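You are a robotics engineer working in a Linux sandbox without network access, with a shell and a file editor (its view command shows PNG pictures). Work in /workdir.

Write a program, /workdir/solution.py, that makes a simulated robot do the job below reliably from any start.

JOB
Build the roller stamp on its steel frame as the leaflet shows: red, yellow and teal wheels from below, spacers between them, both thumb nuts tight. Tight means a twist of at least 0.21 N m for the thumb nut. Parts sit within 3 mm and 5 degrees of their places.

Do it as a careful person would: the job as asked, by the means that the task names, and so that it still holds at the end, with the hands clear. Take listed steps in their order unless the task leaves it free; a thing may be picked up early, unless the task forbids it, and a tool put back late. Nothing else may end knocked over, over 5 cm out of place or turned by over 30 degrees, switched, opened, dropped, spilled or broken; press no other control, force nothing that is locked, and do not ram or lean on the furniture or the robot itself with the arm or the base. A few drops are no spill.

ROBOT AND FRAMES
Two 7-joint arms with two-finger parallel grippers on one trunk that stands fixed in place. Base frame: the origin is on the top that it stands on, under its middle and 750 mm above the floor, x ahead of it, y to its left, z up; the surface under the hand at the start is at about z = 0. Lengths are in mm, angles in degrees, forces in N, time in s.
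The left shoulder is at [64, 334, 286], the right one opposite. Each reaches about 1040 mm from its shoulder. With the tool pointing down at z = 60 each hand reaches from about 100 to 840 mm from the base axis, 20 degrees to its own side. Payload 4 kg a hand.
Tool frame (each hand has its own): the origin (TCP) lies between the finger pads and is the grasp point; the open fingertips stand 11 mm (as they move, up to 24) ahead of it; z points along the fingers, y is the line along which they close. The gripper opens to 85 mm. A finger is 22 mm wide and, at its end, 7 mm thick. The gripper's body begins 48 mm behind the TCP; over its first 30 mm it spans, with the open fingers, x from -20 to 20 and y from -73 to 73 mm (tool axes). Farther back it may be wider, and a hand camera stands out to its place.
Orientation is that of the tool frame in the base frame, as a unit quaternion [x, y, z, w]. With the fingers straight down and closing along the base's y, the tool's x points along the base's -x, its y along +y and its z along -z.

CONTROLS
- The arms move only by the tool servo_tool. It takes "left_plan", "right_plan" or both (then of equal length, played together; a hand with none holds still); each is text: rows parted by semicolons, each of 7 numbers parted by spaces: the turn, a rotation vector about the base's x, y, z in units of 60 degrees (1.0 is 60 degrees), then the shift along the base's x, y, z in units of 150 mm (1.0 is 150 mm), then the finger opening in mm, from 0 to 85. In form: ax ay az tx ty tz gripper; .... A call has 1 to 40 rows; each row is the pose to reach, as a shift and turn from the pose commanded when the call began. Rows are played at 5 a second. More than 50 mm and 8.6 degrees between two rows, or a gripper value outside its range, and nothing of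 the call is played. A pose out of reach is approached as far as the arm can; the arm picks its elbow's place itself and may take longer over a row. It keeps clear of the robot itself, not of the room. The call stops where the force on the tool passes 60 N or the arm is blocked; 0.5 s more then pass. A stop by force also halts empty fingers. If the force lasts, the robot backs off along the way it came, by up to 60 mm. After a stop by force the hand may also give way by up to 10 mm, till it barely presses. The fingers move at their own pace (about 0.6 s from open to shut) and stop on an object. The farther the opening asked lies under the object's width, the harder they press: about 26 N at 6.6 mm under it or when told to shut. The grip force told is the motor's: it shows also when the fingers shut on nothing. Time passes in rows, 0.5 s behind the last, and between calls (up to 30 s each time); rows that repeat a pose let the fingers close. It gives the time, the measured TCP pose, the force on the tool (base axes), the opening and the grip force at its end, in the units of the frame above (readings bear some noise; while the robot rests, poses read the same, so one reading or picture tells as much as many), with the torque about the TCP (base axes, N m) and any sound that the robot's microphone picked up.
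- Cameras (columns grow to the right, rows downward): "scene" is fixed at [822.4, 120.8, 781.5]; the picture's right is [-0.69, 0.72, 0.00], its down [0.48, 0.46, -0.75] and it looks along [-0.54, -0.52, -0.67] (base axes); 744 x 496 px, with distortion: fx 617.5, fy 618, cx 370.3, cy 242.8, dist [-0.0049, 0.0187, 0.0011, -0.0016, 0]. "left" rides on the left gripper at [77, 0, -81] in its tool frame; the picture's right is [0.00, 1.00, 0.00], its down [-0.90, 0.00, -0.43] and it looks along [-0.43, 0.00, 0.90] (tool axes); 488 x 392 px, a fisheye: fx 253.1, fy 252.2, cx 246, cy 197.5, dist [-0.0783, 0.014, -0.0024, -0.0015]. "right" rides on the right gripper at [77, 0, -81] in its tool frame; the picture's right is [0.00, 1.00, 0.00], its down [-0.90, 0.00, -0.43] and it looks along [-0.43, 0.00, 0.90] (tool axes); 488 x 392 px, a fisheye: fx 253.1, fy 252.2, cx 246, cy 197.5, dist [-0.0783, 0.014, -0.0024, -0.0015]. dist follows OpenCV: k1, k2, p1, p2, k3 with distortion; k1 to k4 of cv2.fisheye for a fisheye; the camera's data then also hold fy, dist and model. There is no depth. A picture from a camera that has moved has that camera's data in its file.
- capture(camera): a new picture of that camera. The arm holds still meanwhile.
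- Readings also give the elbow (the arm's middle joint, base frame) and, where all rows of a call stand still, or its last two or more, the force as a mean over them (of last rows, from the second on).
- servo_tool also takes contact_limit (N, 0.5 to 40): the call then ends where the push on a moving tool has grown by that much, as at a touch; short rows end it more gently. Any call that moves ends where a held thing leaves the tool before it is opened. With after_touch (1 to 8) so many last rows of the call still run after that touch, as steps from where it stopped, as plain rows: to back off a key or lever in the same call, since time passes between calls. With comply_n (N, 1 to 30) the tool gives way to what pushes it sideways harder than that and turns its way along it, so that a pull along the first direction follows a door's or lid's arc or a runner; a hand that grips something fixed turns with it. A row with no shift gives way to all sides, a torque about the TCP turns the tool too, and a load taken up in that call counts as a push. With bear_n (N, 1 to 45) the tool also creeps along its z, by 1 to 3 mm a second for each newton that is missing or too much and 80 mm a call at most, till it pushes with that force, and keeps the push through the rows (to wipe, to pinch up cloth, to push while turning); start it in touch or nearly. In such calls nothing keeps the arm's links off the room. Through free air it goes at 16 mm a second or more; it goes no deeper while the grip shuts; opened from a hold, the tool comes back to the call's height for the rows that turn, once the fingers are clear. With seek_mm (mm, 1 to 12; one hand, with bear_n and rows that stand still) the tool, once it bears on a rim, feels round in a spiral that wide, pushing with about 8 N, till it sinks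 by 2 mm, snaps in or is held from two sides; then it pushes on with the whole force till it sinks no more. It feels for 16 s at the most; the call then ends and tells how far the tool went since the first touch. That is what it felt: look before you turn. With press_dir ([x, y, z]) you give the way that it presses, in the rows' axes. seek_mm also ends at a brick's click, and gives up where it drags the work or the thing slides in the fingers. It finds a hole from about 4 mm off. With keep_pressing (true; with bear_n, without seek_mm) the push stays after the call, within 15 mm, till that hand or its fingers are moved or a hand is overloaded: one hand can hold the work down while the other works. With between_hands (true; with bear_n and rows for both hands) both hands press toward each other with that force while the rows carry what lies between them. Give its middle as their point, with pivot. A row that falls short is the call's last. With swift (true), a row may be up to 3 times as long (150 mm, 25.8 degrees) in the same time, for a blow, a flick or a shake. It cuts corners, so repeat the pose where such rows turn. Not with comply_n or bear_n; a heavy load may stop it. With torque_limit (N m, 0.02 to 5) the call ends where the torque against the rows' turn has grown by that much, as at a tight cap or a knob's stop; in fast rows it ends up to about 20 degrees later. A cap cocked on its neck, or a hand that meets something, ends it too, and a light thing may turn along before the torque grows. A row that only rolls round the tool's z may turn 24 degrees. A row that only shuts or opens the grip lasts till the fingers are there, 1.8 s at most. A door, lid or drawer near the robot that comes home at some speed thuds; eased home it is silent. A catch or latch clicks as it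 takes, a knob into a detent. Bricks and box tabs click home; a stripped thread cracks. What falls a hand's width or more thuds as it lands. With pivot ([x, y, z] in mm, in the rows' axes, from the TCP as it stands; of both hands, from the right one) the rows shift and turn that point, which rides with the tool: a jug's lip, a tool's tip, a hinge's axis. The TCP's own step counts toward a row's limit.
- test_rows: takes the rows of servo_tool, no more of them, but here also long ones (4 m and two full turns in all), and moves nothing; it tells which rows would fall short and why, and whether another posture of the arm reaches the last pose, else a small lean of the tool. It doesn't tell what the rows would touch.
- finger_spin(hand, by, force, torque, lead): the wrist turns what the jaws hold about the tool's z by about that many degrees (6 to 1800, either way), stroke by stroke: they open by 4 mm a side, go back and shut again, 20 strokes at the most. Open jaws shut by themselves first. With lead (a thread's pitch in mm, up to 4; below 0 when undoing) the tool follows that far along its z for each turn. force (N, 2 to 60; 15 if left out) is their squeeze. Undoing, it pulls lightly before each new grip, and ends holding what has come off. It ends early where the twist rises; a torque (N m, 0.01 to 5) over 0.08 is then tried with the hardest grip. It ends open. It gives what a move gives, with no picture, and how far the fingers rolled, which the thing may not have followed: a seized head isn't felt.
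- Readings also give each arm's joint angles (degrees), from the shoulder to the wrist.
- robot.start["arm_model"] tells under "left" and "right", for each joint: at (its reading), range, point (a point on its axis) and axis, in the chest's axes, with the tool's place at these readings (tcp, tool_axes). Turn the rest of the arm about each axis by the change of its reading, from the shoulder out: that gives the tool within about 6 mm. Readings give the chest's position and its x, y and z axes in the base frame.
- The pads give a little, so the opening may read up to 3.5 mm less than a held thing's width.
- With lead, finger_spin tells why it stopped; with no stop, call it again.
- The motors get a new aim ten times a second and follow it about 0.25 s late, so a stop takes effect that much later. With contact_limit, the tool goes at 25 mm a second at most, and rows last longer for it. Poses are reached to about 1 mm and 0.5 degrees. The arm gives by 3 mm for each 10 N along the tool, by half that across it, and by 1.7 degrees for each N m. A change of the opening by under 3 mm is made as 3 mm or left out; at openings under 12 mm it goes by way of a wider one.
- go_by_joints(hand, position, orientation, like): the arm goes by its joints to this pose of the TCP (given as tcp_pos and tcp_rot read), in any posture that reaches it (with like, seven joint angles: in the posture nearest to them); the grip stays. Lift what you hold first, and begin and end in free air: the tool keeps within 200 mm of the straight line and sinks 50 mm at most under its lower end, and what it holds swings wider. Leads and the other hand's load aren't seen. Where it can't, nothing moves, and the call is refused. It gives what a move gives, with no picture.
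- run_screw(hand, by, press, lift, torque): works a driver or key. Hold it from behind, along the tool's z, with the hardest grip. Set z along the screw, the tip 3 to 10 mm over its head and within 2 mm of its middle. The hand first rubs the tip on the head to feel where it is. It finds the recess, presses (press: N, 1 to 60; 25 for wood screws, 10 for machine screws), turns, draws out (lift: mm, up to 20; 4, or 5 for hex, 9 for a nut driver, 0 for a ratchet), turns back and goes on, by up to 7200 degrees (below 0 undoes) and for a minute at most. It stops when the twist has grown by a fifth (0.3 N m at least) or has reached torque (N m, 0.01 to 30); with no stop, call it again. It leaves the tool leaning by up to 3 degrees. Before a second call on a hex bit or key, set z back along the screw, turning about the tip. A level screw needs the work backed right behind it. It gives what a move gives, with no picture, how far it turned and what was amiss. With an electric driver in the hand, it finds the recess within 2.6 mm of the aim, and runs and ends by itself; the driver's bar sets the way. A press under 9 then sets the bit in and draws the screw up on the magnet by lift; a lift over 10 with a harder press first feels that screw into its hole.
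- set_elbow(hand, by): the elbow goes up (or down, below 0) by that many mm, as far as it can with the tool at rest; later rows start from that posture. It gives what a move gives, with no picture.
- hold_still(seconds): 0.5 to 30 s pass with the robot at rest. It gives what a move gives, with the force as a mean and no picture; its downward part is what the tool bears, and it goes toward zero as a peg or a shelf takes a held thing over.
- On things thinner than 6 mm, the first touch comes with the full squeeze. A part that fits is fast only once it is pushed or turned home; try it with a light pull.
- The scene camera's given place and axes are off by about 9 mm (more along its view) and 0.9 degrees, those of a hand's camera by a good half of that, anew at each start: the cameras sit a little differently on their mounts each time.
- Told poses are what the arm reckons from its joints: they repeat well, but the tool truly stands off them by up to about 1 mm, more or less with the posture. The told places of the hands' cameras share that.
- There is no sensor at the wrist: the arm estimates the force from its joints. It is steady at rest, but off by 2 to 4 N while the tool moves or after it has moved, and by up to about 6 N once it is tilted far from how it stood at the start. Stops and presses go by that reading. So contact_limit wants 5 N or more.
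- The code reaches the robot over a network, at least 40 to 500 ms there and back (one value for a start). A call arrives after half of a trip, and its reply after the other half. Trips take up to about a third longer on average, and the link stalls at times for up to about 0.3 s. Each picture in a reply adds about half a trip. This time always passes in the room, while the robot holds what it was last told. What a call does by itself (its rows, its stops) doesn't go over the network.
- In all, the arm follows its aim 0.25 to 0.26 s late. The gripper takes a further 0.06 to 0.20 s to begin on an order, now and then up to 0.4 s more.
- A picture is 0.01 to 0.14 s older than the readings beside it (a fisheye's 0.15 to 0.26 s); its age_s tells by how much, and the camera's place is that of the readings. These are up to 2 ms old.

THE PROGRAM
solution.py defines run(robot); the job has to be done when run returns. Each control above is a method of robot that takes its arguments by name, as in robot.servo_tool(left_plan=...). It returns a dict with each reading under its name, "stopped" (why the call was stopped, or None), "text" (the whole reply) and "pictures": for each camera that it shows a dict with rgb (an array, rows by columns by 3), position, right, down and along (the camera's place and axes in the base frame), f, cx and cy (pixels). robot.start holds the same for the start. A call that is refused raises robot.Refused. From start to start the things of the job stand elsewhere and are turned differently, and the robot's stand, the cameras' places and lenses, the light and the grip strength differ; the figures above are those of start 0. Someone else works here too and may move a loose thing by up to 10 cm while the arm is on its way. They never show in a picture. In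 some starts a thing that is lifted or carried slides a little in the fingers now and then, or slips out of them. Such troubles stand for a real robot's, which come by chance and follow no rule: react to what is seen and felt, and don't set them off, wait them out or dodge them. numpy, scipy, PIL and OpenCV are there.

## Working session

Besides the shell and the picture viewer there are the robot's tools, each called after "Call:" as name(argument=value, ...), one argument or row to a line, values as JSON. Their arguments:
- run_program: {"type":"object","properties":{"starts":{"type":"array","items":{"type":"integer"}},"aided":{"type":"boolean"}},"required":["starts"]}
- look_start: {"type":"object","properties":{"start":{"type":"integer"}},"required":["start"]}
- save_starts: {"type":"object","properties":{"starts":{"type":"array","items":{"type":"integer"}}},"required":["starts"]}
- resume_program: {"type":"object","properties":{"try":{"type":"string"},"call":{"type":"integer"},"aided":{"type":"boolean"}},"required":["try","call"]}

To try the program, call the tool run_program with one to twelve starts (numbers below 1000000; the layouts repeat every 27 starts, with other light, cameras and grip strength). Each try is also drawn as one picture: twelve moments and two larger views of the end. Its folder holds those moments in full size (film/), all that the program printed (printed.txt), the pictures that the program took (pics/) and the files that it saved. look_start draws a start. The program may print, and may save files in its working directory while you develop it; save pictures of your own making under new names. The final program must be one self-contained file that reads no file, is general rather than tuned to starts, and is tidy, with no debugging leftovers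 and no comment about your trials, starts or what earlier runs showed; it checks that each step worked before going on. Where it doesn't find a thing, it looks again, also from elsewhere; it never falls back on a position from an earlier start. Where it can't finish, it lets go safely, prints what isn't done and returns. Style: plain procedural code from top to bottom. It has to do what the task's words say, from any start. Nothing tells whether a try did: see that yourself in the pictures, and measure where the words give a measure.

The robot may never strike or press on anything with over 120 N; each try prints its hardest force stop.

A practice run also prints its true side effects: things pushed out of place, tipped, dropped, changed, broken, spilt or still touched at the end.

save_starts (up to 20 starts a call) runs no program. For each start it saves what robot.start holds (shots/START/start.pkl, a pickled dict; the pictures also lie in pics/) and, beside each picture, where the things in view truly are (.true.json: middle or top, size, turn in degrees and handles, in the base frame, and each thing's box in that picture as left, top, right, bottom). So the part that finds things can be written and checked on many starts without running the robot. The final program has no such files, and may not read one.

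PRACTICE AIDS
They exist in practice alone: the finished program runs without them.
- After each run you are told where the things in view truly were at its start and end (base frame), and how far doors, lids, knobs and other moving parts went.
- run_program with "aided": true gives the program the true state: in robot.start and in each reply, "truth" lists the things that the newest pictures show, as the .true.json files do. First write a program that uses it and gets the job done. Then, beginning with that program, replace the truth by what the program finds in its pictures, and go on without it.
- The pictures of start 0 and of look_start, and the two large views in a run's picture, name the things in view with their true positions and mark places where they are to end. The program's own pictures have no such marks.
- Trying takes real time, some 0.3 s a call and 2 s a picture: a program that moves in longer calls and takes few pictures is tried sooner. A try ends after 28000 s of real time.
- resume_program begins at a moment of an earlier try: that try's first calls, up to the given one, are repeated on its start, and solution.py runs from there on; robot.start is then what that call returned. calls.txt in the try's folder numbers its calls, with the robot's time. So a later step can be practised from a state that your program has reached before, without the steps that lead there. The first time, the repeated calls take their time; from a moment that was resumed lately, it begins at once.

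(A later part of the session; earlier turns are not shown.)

```bash
cd /workdir && cat parts/4_find.py parts/5_move.py
```

```text
# ---------------------------------------------------------------- finding parts

FLAT = (9, 9, 0, 0, 0, 9)           # how far a part may be off when it rests flat,
LOOSE = (9, 9, 5, 8, 8, 9)          # when it may lean on something,
UPRIGHT = (2, 2, 5, 0, 0, 2)        # and when it is somewhere along its post
SURE = 0.4                          # the quality from which a part counts as seen


def edge_field(views, height, scale, area):
    """The edges' directions on a level plane, as squared complex tangents averaged over the views."""
    xs, ys = (np.arange(low, high, 4 * scale) + 1.5 * scale for low, high in area.T)
    points, total = grid(xs, ys, (height,)), np.zeros((3, 4 * len(xs), 4 * len(ys)), np.float32)
    for view in views:
        eye = camera_of(view)[:3, 3]
        seen = in_sight(view, points) & (unit(eye - points)[:, 2] > 0.5)
        if not seen.any():
            continue
        coarse = np.float32(np.column_stack([pixels_of(view, points), seen])).reshape(len(xs), len(ys), 3)
        fine = cv2.resize(coarse, None, fx=4, fy=4)
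        soft = cv2.GaussianBlur(view['image'], (0, 0), 0.3 * scale * view['focal'][0] / (eye[2] - height))
        image, seen, ones = sampled(soft, fine[..., :2]), fine[..., 2] > 0.99, np.ones((1, 3))
        dx, dy = (cv2.Sobel(image, -1, k, 1 - k, ksize=1, scale=0.5) for k in (0, 1))
        xx, xy, yy, light = (cv2.transform(a * b, ones) for a, b in ((dx, dx), (dx, dy), (dy, dy), (image, image)))
        weight = seen / (xx + yy + (0.035 * (np.sqrt(light) + 40)) ** 2)
        total += [weight * (yy - xx), weight * -2 * xy, seen]
    return total[:2] / (total[2] + 0.3)


def outline_peaks(way, views, floor, area, count):
    """Poses on this floor where the outline of a resting part stands out."""
    points, tangents = way['outline']
    radius = np.abs(points).max()
    scale = max(1.4, radius / 34)
    field, size = edge_field(views, floor + way['face'], scale, area), int(radius / scale) + 2
    yaws = [0] if np.abs(np.mean(points ** 4)) < 1 else np.arange(0, 180, np.degrees(1.6 * scale / radius))
    best, best_yaw = np.zeros(field.shape[1:], np.float32), np.zeros(field.shape[1:])
    for yaw in yaws:
        spin, kernel = np.exp(1j * np.radians(yaw)), np.zeros((2 * size + 1, 2 * size + 1), complex)
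        cells = points * spin / scale
        np.add.at(kernel, (np.rint(cells.real).astype(int) + size, np.rint(cells.imag).astype(int) + size),
                  tangents * spin ** 2 / len(points))
        score = sum(cv2.filter2D(plane, -1, part, borderType=cv2.BORDER_CONSTANT)
                    for plane, part in zip(field, (kernel.real, kernel.imag)))
        best_yaw[score > best], best = yaw, np.maximum(best, score)
    peaks = np.argwhere((best > 0.12) & (best == cv2.dilate(best, np.ones((7, 7)))))
    peaks = sorted(peaks, key=lambda cell: -best[tuple(cell)])[:count]
    return [level(*(area[0] + scale * cell), floor, best_yaw[tuple(cell)] + turn) @ way['pose']
            for cell in peaks for turn in way['turns']]


def covers(board, points, margin=0.0):
    """Which points lie over a board at this pose."""
    return np.all(np.abs(carried(inverse(board), points)[:, :2]) < FORMS['board']['solids'][0]['half'][:2] + margin, 1)


def calibrate(items, views, reaches):
    fit(items, views, FLAT, reaches, mounts_too=True)


def find_boards(views):
    """Finds the two boards as the board-sized patches with the most wood, and sets the cameras' mounts by them."""
    xs, ys = (np.arange(low - 40, high + 40, 4.0) for low, high in BENCH.T)
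    points, around = grid(xs, ys, (BOARD_TOP,)), 4 * grid(np.arange(-44, 45), np.arange(-44, 45), (0,))
    wood, count = np.zeros((2, len(xs), len(ys)))
    for view in views:
        seen = in_sight(view, points).reshape(wood.shape)
        colours = sampled(view['image'], pixels_of(view, points).reshape(*wood.shape, 2)).reshape(-1, 3)
        wood += seen * (has_colour(colours, FORMS['board']).reshape(wood.shape) - 0.4)
        count += seen
    wood = np.where(binary_fill_holes(wood > 0), 0.6, wood / (count + 0.1))
    mounts, boards = dict(MOUNTS), []
    for _ in range(2):
        options, trials = [], []
        for yaw in range(0, 180, 2):
            kernel = covers(level(0, 0, 0, yaw), around).reshape(89, 89)
            score = cv2.filter2D(wood, -1, kernel / kernel.sum(), borderType=cv2.BORDER_CONSTANT)
            options.append((score.max(), yaw, score.argmax()))
        crosswise = [option for option in options if 50 < abs(option[1] - max(options)[1]) < 130]
        for _, yaw, cell in (max(options), max(crosswise)):
            trials.append({'kind': 'board', 'pose': level(*points[cell, :2], BOARD_TOP / 2, yaw)})
            calibrate(trials[-1:], views, (14, 12, 9, 7, 5, 3, 2))
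            MOUNTS.update(mounts)
        boards.append(max(trials, key=lambda board: board['match']))
        wood[covers(boards[-1]['pose'], points).reshape(wood.shape)] = -1
    calibrate(boards, views, (14, 12, 9, 7, 5, 5, 3, 3, 2, 2))
    BOARDS[:] = [board for board in boards if board['match'] > 0.3]


def floors_at(kind, pose=None):
    """The heights on which a part may rest, anywhere or at this pose."""
    near, inside = (pose is None or any(covers(board['pose'], pose[None, :3, 3], margin)[0] for board in BOARDS)
                    for margin in (25, -12))
    on_board = [BOARD_TOP, RAIL_TOP] if kind == 'cheek plate' else [BOARD_TOP]
    return [0.0] * (pose is None or not inside) + on_board * bool(near)


def gap_around(item, skipped=()):
    """The distance of a part from the nearest other thing; below 0 where they overlap."""
    others = [thing for thing in neighbours(item, skipped) if (item['kind'], thing['kind']) != ('cheek plate', 'rails')]
    return min([clearance(skin_at(thing), solids_of(item)) for thing in others], default=60.0)


def laid_flat(item, skipped=()):
    """The part resting flat on a floor near its pose, or None if it can't."""
    pose = item['pose']
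    for way in form_of(item)['rests']:
        up = pose[:3, :3] @ way['pose'][2, :3]
        turn = turn_onto(up * np.sign(up[2]), UP)
        rise = min((floor + way['pose'][2, 3] - pose[2, 3] for floor in floors_at(item['kind'], pose)), key=abs)
        lying = dict(item, flat=True, pose=raised(turned(pose, turn), rise))
        if np.linalg.norm(turn) < 20 and abs(rise) < 9 and gap_around(lying, (item, *skipped)) > -2.5:
            return lying
    return None


def propped(item, skipped=()):
    """Whether there is something that the part could lean on: a board's edge or another thing."""
    return gap_around(item, skipped) < 3 or any(0 < covers(b['pose'], skin_at(item), 1).mean() < 1 for b in BOARDS)


def rate(item, views, skipped=()):
    item['quality'] = item['match'] * min(1, 0.2 + likeness(item, views, skipped)) * min(1, item['shown'] / 40)
    return item


def fitted(item, views, give, reaches, skipped=(), axes=np.eye(3)):
    """A copy of the item that is fitted to the views and rated."""
    trial, skipped = dict(item), (item, *skipped)
    fit([trial], views, give, reaches, axes, skipped)
    return rate(trial, views, skipped)


def best_of(items):
    return max(items, key=lambda item: item['quality'], default=None)


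def refined(item, views, skipped=()):
    """A fitted copy of a resting part: flat, unless it has something to lean on and the views show that it does."""
    skipped = (item, *skipped)
    leaning = fitted(dict(item, flat=False), views, LOOSE if len(views) > 1 else FLAT, (5, 4, 3, 2, 1.3), skipped)
    lying = laid_flat(leaning, skipped)
    if lying is None:
        return leaning
    lying = fitted(lying, views, FLAT, (4, 2.5, 1.3), skipped)
    leans = offset_of(lying['pose'], leaning['pose'])[1] > 2.5 and propped(leaning, skipped)
    return leaning if leans and leaning['quality'] > 1.08 * lying['quality'] else lying


def known(kind):
    return [thing for thing in THINGS if thing['kind'] == kind]


def seat_of(step):
    return known('frame')[0]['pose'] @ pose_of((step[1], 0, step[2]))


def on_post(step, views, skipped=()):
    """The most likely place of a step's part along its post."""
    poses = [raised(seat_of(step), rise) for rise in np.arange(0, step[3] - step[2] + 12, 4)]
    trials = [fitted({'kind': step[0], 'flat': True, 'pose': pose}, views, UPRIGHT, (2.5,), skipped) for pose in poses]
    return best_of([fitted(trial, views, UPRIGHT, (2.5, 1.8, 1.3), skipped)
                    for trial in (trials[0], best_of(trials))])


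def search(kind, views, area=BENCH, skipped=()):
    """The most likely part of this kind in the views that isn't one of the things known, or None."""
    items, taken = [], solids_of(*[thing for thing in all_but(*skipped) if thing['kind'] != 'rails'])
    for way in FORMS[kind]['rests']:
        for floor in floors_at(kind):
            for pose in outline_peaks(way, views, floor, area, 12):
                item = {'kind': kind, 'pose': pose}
                if floor in floors_at(kind, pose) and clearance(pose[:3, 3] + np.outer((0, 4), UP), taken) > 0 \
                        and likeness(item, views, skipped) > 0.35:
                    items.append(fitted(item, views, FLAT, (2.5,), skipped))
    items = [refined(item, views, skipped) for item in sorted(items, key=lambda item: -item['quality'])[:4]]
    if len(BUILT) < len(STEPS) and kind == STEPS[len(BUILT)][0] and known('frame'):
        items.append(on_post(STEPS[len(BUILT)], views, skipped))
    return best_of(items)


def twin_near(item, like):
    """Of the poses in which the item looks the same, the one that is turned least against a given pose."""
    pose = item['pose']
    if form_of(item)['round']:
        axis = pose[:3, 2] * np.copysign(1, pose[:3, 2] @ like[:3, 2])
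        return shifted(turned(like, turn_onto(like[:3, 2], axis)), pose[:3, 3] - like[:3, 3])
    return min((pose @ twin for twin in form_of(item)['twins']), key=lambda twin: offset_of(twin, like)[1])


def follow(thing, views):
    """Looks for a known thing at its place and around it, and tells whether it is there."""
    area = np.clip(thing['pose'][:2, 3] + [[-170], [170]], BENCH[0] - 30, BENCH[1] + 30)
    seen, other = refined(thing, views), search(thing['kind'], views, area, (thing,))
    if other is not None and other['quality'] > 1.1 * seen['quality']:
        seen = other
    if seen['quality'] < SURE:
        return False
    thing.update(seen, pose=twin_near(seen, thing['pose']))
    return True


def forget(thing):
    THINGS[:] = all_but(thing)


def missing():
    return list((Counter(KIT) - Counter([step[0] for step in BUILT] + [t['kind'] for t in THINGS])).elements())


def well_shown(thing, views):
    """Whether one of the views has most of the thing in sight, from above."""
    skin = skin_at(thing)
    return any(in_sight(view, skin).mean() > 0.85 and unit(camera_of(view)[:3, 3] - skin.mean(0))[2] > 0.7
               for view in views)


def take_stock(views):
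    """Checks the known things that the views show well, and looks for those that are missing."""
    for thing in list(THINGS):
        if thing['kind'] in KIT and well_shown(thing, views) and not follow(thing, views):
            forget(thing)
    for kind in missing():
        item = search(kind, views)
        if item is not None and item['quality'] >= SURE:
            THINGS.append(item)
    for plate in known('cheek plate'):
        if not known('rails') and plate['flat'] and abs(plate['pose'][2, 3] - RAIL_TOP - 3) < 1:
            THINGS.append({'kind': 'rails', 'pose': plate['pose']})


# ---------------------------------------------------------------- moving the hands

OVERHEAD = 96.0     # the height from which hands and loads pass over everything on the table
RIG = {}            # the robot and its newest reply
HANDS = {hand: {'opening': 85.0, 'held': None, 'grip': None, 'shunned': []} for hand in SHOULDERS}


class Trouble(Exception):
    """A step went wrong and has to be tried again."""


def tool_of(hand):
    tool = pose_of(RIG['reply'][hand + '_tcp_pos'])
    tool[:3, :3] = Rotation.from_quat(RIG['reply'][hand + '_tcp_rot']).as_matrix()
    return tool


def width_of(hand):
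    return RIG['reply'][hand + '_width']


def down(place, yaw, lean=0.0):
    """A tool pose with the fingers down; leaning raises the camera and points the fingers to its side."""
    return level(*place, yaw) @ pose_of(turn=(0, 180 + lean, 0))


def control(name, **arguments):
    """Runs a control of the robot and gives the reason for which it stopped, if any."""
    try:
        RIG['reply'] = getattr(RIG['robot'], name)(**arguments)
    except RIG['robot'].Refused as refusal:
        raise Trouble(f'the robot refused a move ({refusal})')
    for hand, state in HANDS.items():
        if state['held'] is not None:
            state['held']['pose'] = tool_of(hand) @ inverse(state['grip'])
    return RIG['reply']['stopped']


def look(hand):
    picture = RIG['robot'].capture(camera=hand)['pictures'][hand]
    RIG['view'] = view_of(picture, hand, tool_of(hand), min(85, max(width_of(hand), 0)))
    return RIG['view']


def plan_of(hand, poses):
    """The rows that take a hand through the poses, as the argument of a control."""
    start, turn, rows = tool_of(hand), np.zeros(3), []
    for pose in poses:
        short = turn_between(start, pose)
        turn = min((short, short - 360 * unit(short)), key=lambda option: np.linalg.norm(option - turn))
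        rows.append((*turn / 60, *(pose - start)[:3, 3] / 150, HANDS[hand]['opening']))
    return {hand + '_plan': ';'.join(' '.join(f'{number:.5f}' for number in row) for row in rows)}


def play(hand, poses, **limit):
    """Runs a hand through the poses, and tells whether a contact limit ended that early."""
    state = HANDS[hand]
    for first in range(0, len(poses), 24):
        stopped = control('servo_tool', **plan_of(hand, poses[first:first + 24]), **limit)
        if state['held'] is not None and ('left the tool' in (stopped or '') or width_of(hand) < 3):
            state['held'] = None
            raise Trouble('a part slipped out of the fingers')
        if stopped and limit:
            return True
        if stopped:
            raise Trouble(f'the {hand} arm was stopped')
    shift, turn = offset_of(tool_of(hand), poses[-1])
    if shift > 6 or turn > 4:
        state['shunned'].append(poses[-1])
        raise Trouble(f'the {hand} arm fell short of its aim')
    return False


def set_fingers(hand, opening):
    HANDS[hand]['opening'] = opening
    play(hand, [tool_of(hand)])


def glide(hand, goal, step=30.0, **limit):
    """Moves a hand straight to a pose."""
    start = tool_of(hand)
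    shift, turn = offset_of(start, goal)
    shares = np.linspace(0, 1, int(max(shift / step, turn / 7)) + 2)[1:]
    poses = [turned(shifted(start, s * (goal - start)[:3, 3]), s * turn_between(start, goal)) for s in shares]
    return play(hand, poses + [goal] * (not limit), **limit)


def settle(hand, goal):
    """Brings a hand onto a pose as closely as the arm can."""
    for _ in range(3):
        shift, turn = offset_of(tool_of(hand), goal)
        if shift > 0.35 or turn > 0.4:
            glide(hand, goal)


def feel_to(hand, goal, force=7):
    """Moves a hand on gently till it arrives or a second touch halts it; gives the distance that is left."""
    left = offset_of(tool_of(hand), goal)[0]
    while glide(hand, goal, step=5, contact_limit=force):
        before, left = left, offset_of(tool_of(hand), goal)[0]
        if left < 1 or before - left < 3:
            break
    return offset_of(tool_of(hand), goal)[0]


def forearm_of(bearing, distance, height):
    """The forearm's axes with the elbow up, for a wrist at this place about the shoulder."""
    span = np.hypot(distance, height)
    bend = np.arccos(np.clip((span ** 2 + FOREARM ** 2 - UPPER_ARM ** 2) / (2 * span * FOREARM), -1, 1))
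    pitch = 90 + np.degrees(bend - np.arctan2(height, distance))
    return level(*(distance * heading(bearing) + height * UP), bearing) @ pose_of(turn=(0, pitch, 0))


def posture_of(hand, tool):
    """Bearing, distance and height of the wrist about the shoulder, and the wrist's roll, flex and spin."""
    x, y, height = carried(tool, (0, 0, -WRIST)) - SHOULDERS[hand]
    place = np.degrees(np.arctan2(y, x)), np.hypot(x, y), height
    turn = forearm_of(*place)[:3, :3].T @ tool[:3, :3]
    roll, flex, spin = np.degrees([np.arctan2(turn[1, 2], turn[0, 2]), np.arccos(np.clip(turn[2, 2], -1, 1)),
                                   np.arctan2(turn[2, 1], -turn[2, 0])])
    return np.array([*place, roll, flex, spin % 360])


def tool_at(hand, posture):
    roll, flex, spin = posture[3:]
    wrist = shifted(forearm_of(*posture[:3]), SHOULDERS[hand]) @ level(0, 0, 0, roll) @ pose_of(turn=(0, flex, 0))
    return wrist @ level(0, 0, WRIST, spin)


def ease_of(hand, tool):
    """How far a pose is inside the arm's limits: below 0 it is out of reach, and 1 is as good as any."""
    bearing, distance, height, roll, flex, spin = posture_of(hand, tool)
    span, side = np.hypot(distance, height), 1 if hand == 'right' else -1
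    inward, across = side * bearing, side * tool[1, 3] - (470 if hand == 'left' else 90)
    ease = min(1, (span - 250) / 25, (726 - span) / 40, (75 - abs(roll)) / 40, (flex - 6) / 8, (110 - flex) / 15,
               (158 - abs(spin - 180)) / 40, (104 - inward) / 15, (125 + inward) / 15, -across / 40)
    if ease <= 0 or any(np.all(np.less(offset_of(tool, pose), (20, 12))) for pose in HANDS[hand]['shunned']):
        return min(ease, 0)
    return min(ease, (clearance(carried(tool, hand_skin(56)[::3]), COLUMNS) - 12) / 35)


def bulk_of(hand):
    """Points on a hand and on what it holds, in the tool's axes."""
    state = HANDS[hand]
    if state['held'] is None:
        return hand_skin(int(np.clip(width_of(hand), 0, 85)))
    return np.concatenate([hand_skin(int(width_of(hand))), skin_at(state['held'], inverse(state['grip']))])


def aloft(tool, bulk):
    """The pose, raised if need be till these points of the hand pass over everything."""
    return raised(tool, max(0, OVERHEAD - carried(tool, bulk)[:, 2].min()))


def rise(hand):
    goal = aloft(tool_of(hand), bulk_of(hand))
    if offset_of(tool_of(hand), goal)[0] > 2:
        glide(hand, goal, step=20)


def path_to(hand, goal):
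    """Poses that lead a raised hand round its shoulder to a goal, or to the free air above it."""
    bulk, poses = bulk_of(hand), [tool_of(hand)]
    start, end = posture_of(hand, poses[0]), posture_of(hand, aloft(goal, bulk))
    spin = 180 + RIG['reply'][hand + '_joint angles'][6] * (1 if hand == 'left' else -1)
    start[5] = spin + wrapped(start[5] - spin)
    path = [aloft(tool_at(hand, posture), bulk) for posture in np.linspace(start, end, 250)]
    for pose, after in zip(path, path[1:]):
        shift, turn = offset_of(poses[-1], after)
        if shift > 38 or turn > 7:
            poses.append(pose)
    return poses[1:] + path[-1:]


def swing(hand, goal):
    rise(hand)
    poses = path_to(hand, goal)
    play(hand, poses + poses[-1:] * 2)


def within_reach(hand, tool):
    """Asks the robot whether a swing and a descent lead to this pose, which is shunned from then on if not."""
    poses = path_to(hand, tool)[::-2][::-1] + [tool]
    try:
        reached = 'fall short' not in RIG['robot'].test_rows(**plan_of(hand, poses))['text']
    except RIG['robot'].Refused:
        return True
    if not reached:
        HANDS[hand]['shunned'].append(tool)
    return reached


def other_than(hand):
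    return 'left' if hand == 'right' else 'right'


def park(hand):
    rest_pose = down((400, 400, 250), 170) if hand == 'left' else down((300, -680, 250), 90)
    if offset_of(tool_of(hand), rest_pose)[0] > 20:
        swing(hand, rest_pose)


# ---------------------------------------------------------------- looking over the table

TOUR = {'left': [((240, -110), 0, 320), ((230, -130), 90, 280), ((210, -130), 180, 320), ((240, -300), 170, 260)],
        'right': [((240, -620), 0, 320), ((240, -620), 90, 280), ((220, -620), 180, 320), ((270, -350), 180, 260),
                  ((270, -350), 90, 300)]}


def over(point, yaw, height):
    """The tool's pose from which its camera looks down on a point from this height."""
    return down(np.array([*point[:2], height - 81]) + (76 - 0.14 * height) * heading(yaw), yaw)


def views_from(hand, tools):
    park(other_than(hand))
    rise(hand)
    set_fingers(hand, 85)
    views = []
    for tool in tools:
        swing(hand, tool)
        views.append(look(hand))
    return views


def survey(round_number=0):
    """Looks over the whole bench with both hands, each round from other sides, and takes stock."""
    views = []
    for hand, stops in TOUR.items():
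        tools = [over(point, yaw + 35 * round_number, height - 25 * round_number) for point, yaw, height in stops]
        views += views_from(hand, [tool for tool in tools if ease_of(hand, tool) > 0])
    if len(BOARDS) < 2:
        find_boards(views)
    take_stock(views)
    calibrate(BOARDS + [thing for thing in THINGS if thing.get('flat')], views, (4, 3, 3, 2, 2, 1.3, 1.3))


def look_around(point):
    """Looks at a place from three sides and takes stock there."""
    sides = [over(point, yaw, 235) for yaw in range(0, 360, 15)]
    options = {hand: [tool for tool in sides if ease_of(hand, tool) > 0.4] for hand in HANDS}
    hand = max(('right', 'left'), key=lambda hand: min(len(options[hand]), 9))
    tools = sorted(options[hand], key=lambda tool: posture_of(hand, tool)[5])
    if len(tools) < 3 or len(BOARDS) < 2:
        return survey()
    take_stock(views_from(hand, [tools[int(share * len(tools))] for share in (0.15, 0.5, 0.85)]))
```

```bash
cd /workdir && cat parts/6_plan.py parts/7_job.py
```

```text
# ---------------------------------------------------------------- choosing grips and places

def pinches(width, room, places, yaws=(0,), leans=(0, 10, -10, 20, -20, 30, -30, 40, 55, -35, -45), turn=(0, 0, 0)):
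    """Grips on upright lines of a part turned so; a place gives the line and the height of the pads' lowest corner."""
    grips = []
    for rank, place in enumerate(places):
        for yaw, lean in grid(yaws, leans):
            side = 1 if lean >= 0 else -1
            corner = level(*place, yaw) @ pose_of((side * 11 * (1 - abs(lean) / 80), 0, 0), (0, 180 + lean, 0))
            grips.append({'pose': inverse(pose_of(turn=turn)) @ corner @ pose_of((side * 11, 0, -finger_reach(width))),
                          'width': width, 'opening': width + room, 'cost': 0.4 * rank + max(lean / 25, -lean / 15)})
    return grips


MILD = (0, 15, -15, 30, -30)
GRIPS = {
    **{colour + ' wheel': pinches(52, 18, [(0, 0, -4.5)]) for colour in ('red', 'yellow', 'teal')},
    'spacer': pinches(24, 18, [(0, 0, -3)]),
    'ink roller': pinches(28, 18, [(0, 0, 6.5)]) + pinches(28, 18, [(0, 0, -9)], (90,), MILD, ON_ITS_SIDE),
    'thumb nut': pinches(29, 18, [(0, 0, -5)]),
    'cheek plate': pinches(48, 20, [(0, 0, -6), (18, 0, -6), (0, 0, -1.7)], (0, 180), MILD),
    'handle': pinches(28, 20, [(12, 0, 6.5)], (0, 180), MILD)
    + pinches(64, 12, [(0, 0, 11.5)], (90, 270), (55, -35, -45))
    + pinches(54, 14, [(10, 0, -2), (10, 0, 4)], (0, 180), MILD, ON_ITS_SIDE),
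    'frame': pinches(8, 18, [(PIN, 0, 44), (STUD, 0, 56), (STUD, 0, 67)], range(0, 360, 30), MILD),
}
HOLDS = pinches(26, 28, [(123, 0, 18)], leans=(65, 55))     # on the built-in handle, in the frame's axes
WORKROOM = [box((37, 0, 45), (135, 58, 45))]        # what has to be free around the frame, in its axes


def room_at(tool, opening, solids):
    """The gap between a hand at this pose and the solids; below 0 also if it meets the table or a board."""
    points = carried(tool, hand_skin(int(opening)))
    low = points[points[:, 2] < OVERHEAD]
    on_board = np.any([covers(board['pose'], low, 2) for board in BOARDS] + [np.zeros(len(low), bool)], 0)
    if np.any(low[:, 2] < 0.7 + BOARD_TOP * on_board):
        return -1.0
    return clearance(low, solids)


def cost_to_pick(hand, grip, part, pose, ignored=()):
    """What speaks against taking a part that lies at this pose with this grip; infinite if it can't be done."""
    tool, others = pose @ grip['pose'], solids_of(*all_but(part, *ignored))
    ease = ease_of(hand, tool)
    if ease > 0:
        bulk = np.concatenate([hand_skin(grip['opening']), skin_at(part, inverse(grip['pose']))])
        ease = min(ease, ease_of(hand, aloft(tool, bulk)))
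    if ease <= 0 or tool[2, 2] > -0.4 or room_at(tool, grip['width'], others) < 2:
        return np.inf
    own = placed(form_of(part)['solids'], pose)
    room = min(room_at(tool, grip['opening'], others), room_at(raised(tool, 15), grip['opening'], others),
               4 * room_at(tool, grip['opening'], own))
    return np.inf if room < 3 else 1 - ease + max(0, 1 - room / 14) + max(0, -tool[2, 0]) * 2


def release_height(tool, width, part, most):
    """How far above its place a part has to be let go for the hand to stay clear, or None if that is too far."""
    others = solids_of(*all_but(part))
    for height in (0, 1, 2, 4, 6, 9, 12, 15):
        if height <= most and all(room_at(raised(tool, height + up), width + wider, others) > 2.2
                                  for up, wider in ((0, 10), (0, 0), (15, 10))):
            return height
    return None


def cost_to_place(hand, grip, part, pose, most):
    """What speaks against setting a part at this pose with this grip, from so high above it at the most."""
    tool = pose @ grip['pose']
    ease = ease_of(hand, tool)
    if ease > 0:
        bulk = np.concatenate([hand_skin(grip['width']), skin_at(part, inverse(grip['pose']))])
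        ease = min(ease, ease_of(hand, aloft(tool, bulk)))
    height = release_height(tool, grip['width'], part, most) if ease > 0 and tool[2, 2] < -0.5 else None
    if height is None:
        return np.inf
    room = room_at(raised(tool, height + 6), grip['width'] + 10, solids_of(*all_but(part)))
    return 1 - ease + height / 20 + max(0, 1 - room / 8) + max(0, -tool[2, 0]) * 2


def cheapest(cost_of, pose, part):
    """The lowest cost among the poses in which a part looks as it does at this one, and that pose."""
    return min(((cost_of(pose @ twin), pose @ twin) for twin in form_of(part)['twins']), key=lambda pair: pair[0])


def ways_to_pick(part, pose, ignored=()):
    """Yields each hand and grip that can take a part at this pose, the simplest grips first."""
    for grip in sorted(GRIPS[part['kind']], key=lambda grip: grip['cost']):
        for hand in ('right', 'left'):
            cost, start = cheapest(lambda twin: cost_to_pick(hand, grip, part, twin, ignored), pose, part)
            if cost < np.inf:
                yield {'hand': hand, 'grip': grip, 'start': start, 'cost': grip['cost'] + cost}


def best_move(part, picks, goal, most):
    """Of the ways to pick a part, the best that can also set it at the goal, or None."""
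    best = {'cost': np.inf}
    for pick in picks:
        if pick['grip']['cost'] + 0.5 >= best['cost']:
            break
        if pick['cost'] < best['cost']:
            cost, end = cheapest(lambda twin: cost_to_place(pick['hand'], pick['grip'], part, twin, most), goal, part)
            best = min(best, dict(pick, goal=end, cost=pick['cost'] + cost), key=lambda move: move['cost'])
    return best if best['cost'] < np.inf else None


def workroom():
    return placed(WORKROOM, RIG['site']) if 'site' in RIG else []


def free_spots(part, way):
    """Poses in which a part rests in this way on free, even ground, the roomiest and nearest first."""
    shape, spots = form_of(part), []
    solids = solids_of(*all_but(part)) + workroom() + COLUMNS
    yaws = [0] if shape['round'] and way is shape['rests'][0] else range(0, 360, 30)
    for x, y, yaw in grid(np.arange(150, 370, 24), np.arange(-760, 40, 24), yaws):
        pose = level(x, y, 0, yaw) @ way['pose']
        skin = carried(pose, shape['skin'][::3])
        on_board = any(covers(board['pose'], skin, -5).all() for board in BOARDS)
        even = on_board or not any(covers(board['pose'], skin, 8).any() for board in BOARDS)
        if even and skin[:, 0].max() < BENCH[1, 0] - 30:
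            room = clearance(skin + on_board * BOARD_TOP * UP, solids)
            if room > 16:
                cramped = max(0, 290 - np.hypot(*(pose[:2, 3] - SHOULDERS['right'][:2])))
                cost = apart(pose, part['pose']) / 8 - min(room, 50) + abs(x - 270) / 6 + cramped / 2
                spots.append((cost, raised(pose, on_board * BOARD_TOP)))
    return [pose for _, pose in sorted(spots, key=lambda spot: spot[0])]


def move_home(part, pose, seat):
    """The best move of a part from this pose onto its post, with a grip that is sure enough for that; or None."""
    picks = takewhile(lambda pick: pick['grip']['cost'] <= 2, ways_to_pick(part, pose))
    return best_move(part, picks, seat, 15)


def move_to_spot(part, picks, spots, count, onward=lambda spot: {'cost': 0}):
    """The best of the first so many moves to one of the spots, together with the move onward from there; or None."""
    moves = []
    for spot in spots if picks else ():
        move = best_move(part, picks, spot, 1)
        after = move and onward(spot)
        if after:
            moves.append(dict(move, cost=move['cost'] + after['cost'] + 0.02 * len(moves)))
        if len(moves) == count:
            break
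    return min(moves, key=lambda move: move['cost'], default=None)


def move_aside(part, picks, seat=None):
    """A move that stands a part on a free spot from which it gets to its seat, or lays it where it can be stood up."""
    standing, *lying = (free_spots(part, way)[:150] for way in form_of(part)['rests'])

    def home_from(spot):
        return move_home(part, spot, seat) if seat is not None else {'cost': 0}

    def upright_from(spot):
        return move_to_spot(part, list(ways_to_pick(part, spot)), standing[:40], 10)

    moves = [move_to_spot(part, picks, standing, 16, home_from)]
    if lying and (moves[0] is None or moves[0]['cost'] > 5.5):
        moves.append(move_to_spot(part, picks, lying[0], 12, upright_from))
    return min(filter(None, moves), key=lambda move: move['cost'], default=None)


def in_the_way(site):
    room = placed(WORKROOM, site)
    return [thing for thing in all_but(*known('frame'), *known('rails')) if clearance(skin_at(thing), room) < 0]


def choose_site():
    """Where to build: on the bare table in reach of both hands, with few things to clear away."""
    options = []
    for x, y, yaw in grid(np.arange(325, 366, 10), np.arange(-420, -279, 7), np.arange(60, 121, 10)):
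        site = level(x, y, 0, yaw)
        base = carried(site, grid(np.linspace(-72, 72, 9), (-24, 24), (0,)))
        axle = down(carried(site, (AXLE, 0, 30)), 180)
        if ease_of('right', axle) > 0.35 and not any(covers(board['pose'], base, 9).any() for board in BOARDS):
            blockers = sum(30 if thing['kind'] in GRIPS else 500 for thing in in_the_way(site))
            options.append((blockers + abs(x - 325) + abs(y + 340) / 2 + abs(yaw - 90) * 1.2, len(options), site))
    if not options:
        raise Trouble('there is no room to build')
    return min(options)[2]


# ---------------------------------------------------------------- taking and placing parts

def let_go(hand):
    HANDS[hand]['held'] = None
    set_fingers(hand, min(85, width_of(hand) + 12))


def close_on(part, move):
    """Grips a part as planned; tells False if the plan doesn't hold, as when the part has been moved."""
    hand, grip = move['hand'], move['grip']
    park(other_than(hand))
    rise(hand)
    set_fingers(hand, grip['opening'])
    if not all(within_reach(hand, move[end] @ grip['pose']) for end in ('start', 'goal')):
        return False
    part['pose'] = move['start']
    swing(hand, part['pose'] @ grip['pose'])
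    lowest = carried(part['pose'] @ grip['pose'], hand_skin(grip['opening']))[:, 2].min()
    for height in (skin_at(part)[:, 2].max() + 9 - lowest, 0):
        if not follow(part, [look(hand)]):
            raise Trouble(f"the {part['kind']} is not where it was")
        shift, turn = offset_of(part['pose'], move['start'])
        if shift > 5 or turn > 5:
            return False
        tool = part['pose'] @ grip['pose']
        settle(hand, raised(tool, tool_of(hand)[2, 3] - tool[2, 3]))
        if feel_to(hand, raised(tool, height), 8) > 2:
            raise Trouble(f"the hand met something on its way to the {part['kind']}")
    set_fingers(hand, 0)
    if abs(width_of(hand) - grip['width'] + 1) > 3:
        raise Trouble(f"the fingers missed the {part['kind']}")
    return True


def take(part, move):
    if not close_on(part, move):
        return False
    HANDS[move['hand']].update(held=part, grip=move['grip']['pose'])
    rise(move['hand'])
    return True


def measure_grip(hand, view):
    """Finds how the held part sits between the fingers, where it may have slid."""
    part, tool = HANDS[hand]['held'], tool_of(hand)
    axes = tool[:3, :3]
    firm = fitted(part, [view], (6, 0, 0, 0, 0, 0), (6, 4, 2.5, 1.3), axes=axes)
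    trials = [dict(part, pose=tool @ pose_of((x, 0, z), (0, pitch, 0)) @ inverse(HANDS[hand]['grip']))
              for x, z, pitch in grid((-5, 0, 5), (0, 4), (-20, -10, 0, 10, 20))]
    trials = [fitted(trial, [view], (6, 0, 6, 0, 9, 0), (5, 3), (part,), axes) for trial in trials]
    slid = fitted(best_of(trials), [view], (6, 0, 6, 0, 9, 0), (3, 2, 1.3), (part,), axes)
    seen = slid if slid['quality'] > 1.12 * firm['quality'] else firm
    if seen['quality'] > 0.7 * SURE:
        part['pose'] = seen['pose']
        HANDS[hand]['grip'] = inverse(seen['pose']) @ tool
    return seen['quality'] > 0.7 * SURE


def put_down(hand, goal):
    """Sets the held part on the table or a board."""
    part = HANDS[hand]['held']
    swing(hand, goal @ HANDS[hand]['grip'])
    measure_grip(hand, look(hand))
    tool = goal @ HANDS[hand]['grip']
    swing(hand, tool)
    feel_to(hand, raised(tool, -1), 6)
    let_go(hand)
    part.update(pose=goal, flat=True)
    views = [look(hand)]
    rise(hand)
    if not follow(part, views + [look(hand)]):
        raise Trouble(f"the {part['kind']} did not stay where it was put")


def lookout(hand, tool, frame):
    """A pose near the given one from which the camera sees the most of the frame past the held part."""
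    bulk, here, options = bulk_of(hand), tool_of(hand), []
    for angle, distance in grid(np.arange(0, 360, 30), (35, 55)):
        pose = aloft(shifted(tool, distance * heading(angle)), bulk)
        if ease_of(hand, pose) > 0:
            view = dict(RIG['view'], told=pose @ inverse(here) @ RIG['view']['told'])
            load = placed(form_of(HANDS[hand]['held'])['solids'], pose @ inverse(HANDS[hand]['grip']))
            points = visible_edges(view, frame, load)[0]
            steep = unit(camera_of(view)[:3, 3] - points)[:, 2]
            options.append((np.sum(steep ** 2 * (1 + points[:, 2] / 20)), len(options), pose))
    return max(options)[2] if options else tool


def thread_on(hand, step, twin):
    """Brings the held part over its post and down it as far as the hand may go; tells whether it went on."""
    part, frame = HANDS[hand]['held'], known('frame')[0]
    measure_grip(hand, look(hand))
    swing(hand, lookout(hand, seat_of(step) @ twin @ HANDS[hand]['grip'], frame))
    view = look(hand)
    if not measure_grip(hand, view) or not follow(frame, [view]):
        raise Trouble(f'the {step[0]} or the frame is not to be seen')
    seat = seat_of(step) @ twin
    tool = seat @ HANDS[hand]['grip']
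    height = release_height(tool, width_of(hand), part, 15)
    if height is None or ease_of(hand, tool) < -0.2:
        raise Trouble(f'the {step[0]} sits badly in the fingers')
    entry = raised(tool, step[3] - skin_at(part, seat)[:, 2].min())
    swing(hand, tool)
    for nudge in [0 * UP, *circle(1.6, count=6)]:
        settle(hand, shifted(entry, nudge + 3 * UP))
        glide(hand, shifted(entry, nudge - 5 * UP), step=2, contact_limit=5)
        if tool_of(hand)[2, 3] < entry[2, 3] - 2.8:
            if tool_of(hand)[2, 3] > tool[2, 3] + height + 1:
                feel_to(hand, shifted(tool, nudge + height * UP), 7)
            return True
    return False


def mount(part, move, step):
    """Puts a held part on its post and looks where it has come to rest."""
    hand, frame = move['hand'], known('frame')[0]
    twin = inverse(seat_of(step)) @ move['goal']
    if not any(thread_on(hand, step, twin) for _ in range(3)):
        raise Trouble(f'the {step[0]} does not go onto its post')
    let_go(hand)
    part.update(pose=seat_of(step), flat=True)
    views = [look(hand)]
    rise(hand)
    views.append(look(hand))
    if not (follow(frame, views) and follow(part, views)):
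        raise Trouble(f'the {step[0]} is not to be seen on its post')


def look_for(kinds):
    """Surveys the bench, from other sides each time, while something of these kinds is missing."""
    for round_number in range(3):
        if set(kinds) & set(missing()):
            survey(round_number)
    return True


def find(kind):
    if not known(kind):
        look_for([kind])
    if not known(kind):
        raise Trouble(f'there is no {kind} to be seen')
    return known(kind)


def set_aside(part, final=None):
    """Stands a part on a free spot, or else first clears away a part that hinders taking it."""
    move = move_aside(part, list(ways_to_pick(part, part['pose'])), final)
    if move is not None:
        if take(part, move):
            put_down(move['hand'], move['goal'])
        return
    for other in sorted(neighbours(part), key=lambda other: apart(other['pose'], part['pose'])):
        if other['kind'] in GRIPS and other['kind'] != 'frame' and any(ways_to_pick(part, part['pose'], (other,))):
            move = move_aside(other, list(ways_to_pick(other, other['pose'])))
            if move is not None and take(other, move):
                return put_down(move['hand'], move['goal'])
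    raise Trouble(f"no hand can take the {part['kind']}")


def recover():
    """Empties the hands, raises them and looks at the place where the work went wrong."""
    busy = min(HANDS, key=lambda hand: tool_of(hand)[2, 3])
    place = tool_of(busy)[:3, 3]
    for hand, state in HANDS.items():
        part = state['held']
        if part is not None:
            rise(hand)
            grip = {'pose': state['grip'], 'width': int(width_of(hand)), 'cost': 0}
            move = move_aside(part, [{'hand': hand, 'grip': grip, 'cost': 0}])
            put_down(hand, move['goal'] if move else free_spots(part, form_of(part)['rests'][0])[0])
        elif state['opening'] == 0:
            let_go(hand)
        rise(hand)
    look_around(place)


def work_at(task, *arguments):
    """Repeats a task till it tells that it is done, recovering from what goes wrong; tells whether it got there."""
    upset = False
    for _ in range(14):
        try:
            if upset:
                recover()
            upset = False
            if task(*arguments):
                return True
        except Trouble as trouble:
            print('Trying again:', trouble)
            upset = True
    return False


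# ---------------------------------------------------------------- the job

def prepare_site():
    """Clears room in reach of both hands and stands the frame there."""
    frame = find('frame')[0]
    RIG['site'] = site = choose_site()
    for blocker in in_the_way(site):
        if blocker['kind'] in GRIPS:
            step = next(step for step in STEPS if step[0] == blocker['kind'])
            set_aside(blocker, site @ pose_of((step[1], 0, step[2])))
            return False
    shift, turn = offset_of(frame['pose'], site)
    if shift < 12 and turn < 8:
        return True
    picks = list(ways_to_pick(frame, frame['pose']))
    for share in (1, 0.6):
        move = best_move(frame, picks, turned(site, (1 - share) * turn_between(site, frame['pose'])), 1)
        if move is not None:
            if take(frame, move):
                put_down(move['hand'], move['goal'])
            return False
    raise Trouble('no hand can move the frame')


def seated(part, step):
    local = inverse(seat_of(step)) @ part['pose']
    return np.hypot(*local[:2, 3]) < 2.5 and abs(local[2, 3]) < (4 if step[0] == 'thumb nut' else 2) \
        and tilt_of(local) < 4 and (form_of(part)['round'] or abs(yaw_of(local)) < 4)


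def add_part(step):
    """Brings the step's part onto the frame, by way of a free spot where one grip can't do it."""
    find('frame')
    part = min(find(step[0]), key=lambda part: apart(part['pose'], seat_of(step)))
    if seated(part, step):
        forget(part)
        BUILT.append(list(step))
        FORMS['frame'] = assembly_form(BUILT)
        return True
    move = move_home(part, part['pose'], seat_of(step)) if part['flat'] else None
    if move is None:
        set_aside(part, seat_of(step))
    elif take(part, move):
        mount(part, move, step)
    return False


def see_nut(step, views):
    """Measures where a nut is on its post."""
    if not follow(known('frame')[0], views):
        raise Trouble('the stamp is not where it was')
    FORMS['frame'] = assembly_form([other for other in BUILT if other is not step])
    nut = on_post((*step[:2], NUT_HOME, step[3]), views)
    if nut['quality'] >= SURE:
        step[2] = nut['pose'][2, 3]
    FORMS['frame'] = assembly_form(BUILT)
    if nut['quality'] < SURE:
        raise Trouble('a thumb nut is not to be seen on its post')
    return nut['pose'][:3, 3]


def screw_down(step):
    """Spins a nut with the right hand till it is down on the cheek plate and has taken the twist."""
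    grip, views = GRIPS['thumb nut'][0], []
    set_fingers('right', grip['opening'])
    for _ in range(8):
        bearing = posture_of('right', down(seat_of(step)[:3, 3], 0))[0]
        swing('right', level(*seat_of(step)[:3, 3], bearing + 225) @ raised(grip['pose'], 15))
        place = see_nut(step, views + [look('right')])
        tool = level(*place[:2], max(step[2], NUT_HOME) + 1, bearing + 225) @ grip['pose']
        settle('right', raised(tool, 18))
        if feel_to('right', tool, 8) > 2:
            raise Trouble('the hand met something on its way to a thumb nut')
        settle('right', tool)
        stopped = control('finger_spin', hand='right', by=1800, lead=PITCH, torque=TWIST)
        HANDS['right']['opening'] = width_of('right')
        set_fingers('right', grip['opening'])
        views = [look('right')]
        rise('right')
        if 'torque asked for' in (stopped or ''):
            see_nut(step, views + [look('right')])
            if step[2] < NUT_HOME + 1.5:
                return
    raise Trouble('a thumb nut does not come tight')


def tighten_nuts():
    """Holds the stamp by its handle with the left hand and tightens both nuts, then each of them once more."""
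    frame = find('frame')[0]
    holds = [grip for grip in HOLDS if cost_to_pick('left', grip, frame, frame['pose']) < np.inf]
    if not holds:
        raise Trouble('the left hand has no room to hold the handle')
    if not close_on(frame, {'hand': 'left', 'grip': holds[0], 'start': frame['pose'], 'goal': frame['pose']}):
        return False
    for step in BUILT[-2:] * 2:
        screw_down(step)
    park('right')
    set_fingers('left', holds[0]['opening'])
    park('left')
    return True


def run(robot):
    RIG.update(robot=robot, reply=robot.start)
    work_at(look_for, KIT)
    work_at(prepare_site)
    for step in STEPS:
        if not work_at(add_part, step):
            print('Not done:', step[0])
            return
    work_at(tighten_nuts)
```

```bash
cd /workdir && dev/mk && cat dev/lg; ls runs | tail -3
```

```text
#!/bin/bash
grep -v '^ *| stopped' $1 | sed -e "s/(right hand): the force on the tool changed.*/touch/; s/(left hand): the force on the tool changed.*/touch/; s/no clear posture.*//; s/(1 is at the shoulder)//; s/ q \[[^]]*\]//; s/'size': \[[^]]*\], //g; s/None$//; s/err \[[^]]*\] \[[^]]*\]//" | cut -c1-${2:-230}
018_start25
018_start5
019_start9
```

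Call:
run_program(
  starts=[9],
  aided=true,
)

```text
start 9: the program ran to its end; ended at 2511 s after 1073 calls; force stops 0; side effects: roller inker on the floor; picture: runs/020_start9/film.png
truly, at the start (base frame, mm): roller frame middle [179.0, -354.0, 39.0], turned 107.0 degrees; red pattern wheel middle [255.0, -575.0, 14.0], turned -38.0 degrees; yellow pattern wheel middle [134.0, -632.0, 14.0], turned 37.0 degrees; teal pattern wheel middle [215.0, -667.0, 14.0], turned -13.0 degrees; spacer middle [289.0, -718.0, 13.0], turned -113.0 degrees; spacer middle [313.0, -661.0, 13.0], turned -113.0 degrees; ink roller middle [340.0, -598.0, 35.0], turned -113.0 degrees; roller handle middle [261.0, -155.0, 35.0], turned -87.0 degrees; cheek plate middle [182.0, -88.0, 20.0], turned 79.0 degrees; thumb nut middle [339.0, -160.0, 15.0], turned -101.0 degrees; thumb nut middle [368.0, -94.0, 15.0], turned -19.0 degrees; leaflet middle [-68.0, -624.0, 133.0], turned 88.0 degrees; wheel board middle [235.0, -621.0, 4.0], turned 67.0 degrees; blue pattern wheel middle [174.0, -540.0, 14.0], turned -13.0 degrees; handle board middle [260.0, -103.0, 9.0], turned 79.0 degrees
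truly, at the end (base frame, mm): roller frame middle [325.0, -351.0, 39.0], turned 80.0 degrees; red pattern wheel middle [315.0, -404.0, 11.0], turned 43.0 degrees; yellow pattern wheel middle [316.0, -404.0, 32.0], turned -50.0 degrees; teal pattern wheel middle [315.0, -404.0, 53.0], turned -99.0 degrees; ink roller middle [990.0, -130.0, -737.0], turned -65.0 degrees; roller handle middle [259.0, 52.0, 27.0], turned 150.0 degrees; cheek plate middle [182.0, -88.0, 20.0], turned 79.0 degrees; thumb nut middle [339.0, -160.0, 15.0], turned -101.0 degrees; thumb nut middle [368.0, -94.0, 15.0], turned -19.0 degrees; square printing block middle [300.0, 425.0, 23.0], turned -86.0 degrees; blue pattern wheel middle [174.0, -540.0, 14.0], turned -13.0 degrees; violet fabric ink bottle middle [230.0, 428.0, 31.0], turned 80.0 degrees; handle board middle [260.0, -103.0, 9.0], turned 79.0 degrees; wheel board middle [235.0, -621.0, 4.0], turned 67.0 degrees; round printing block middle [160.0, 430.0, 23.0], turned -90.0 degrees; green fabric ink bottle middle [92.0, 425.0, 31.0], turned 80.0 degrees
Trying again: the ink roller is not to be seen on its post
Trying again: the ink roller is not to be seen on its post
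Trying again: there is no ink roller to be seen
Trying again: there is no ink roller to be seen
Trying again: there is no ink roller to be seen
Trying again: there is no ink roller to be seen
Trying again: there is no ink roller to be seen
Trying again: there is no ink roller to be seen
Trying again: there is no ink roller to be seen
Trying again: there is no ink roller to be seen
Trying again: there is no ink roller to be seen
Trying again: there is no ink roller to be seen
Not done: ink roller
```

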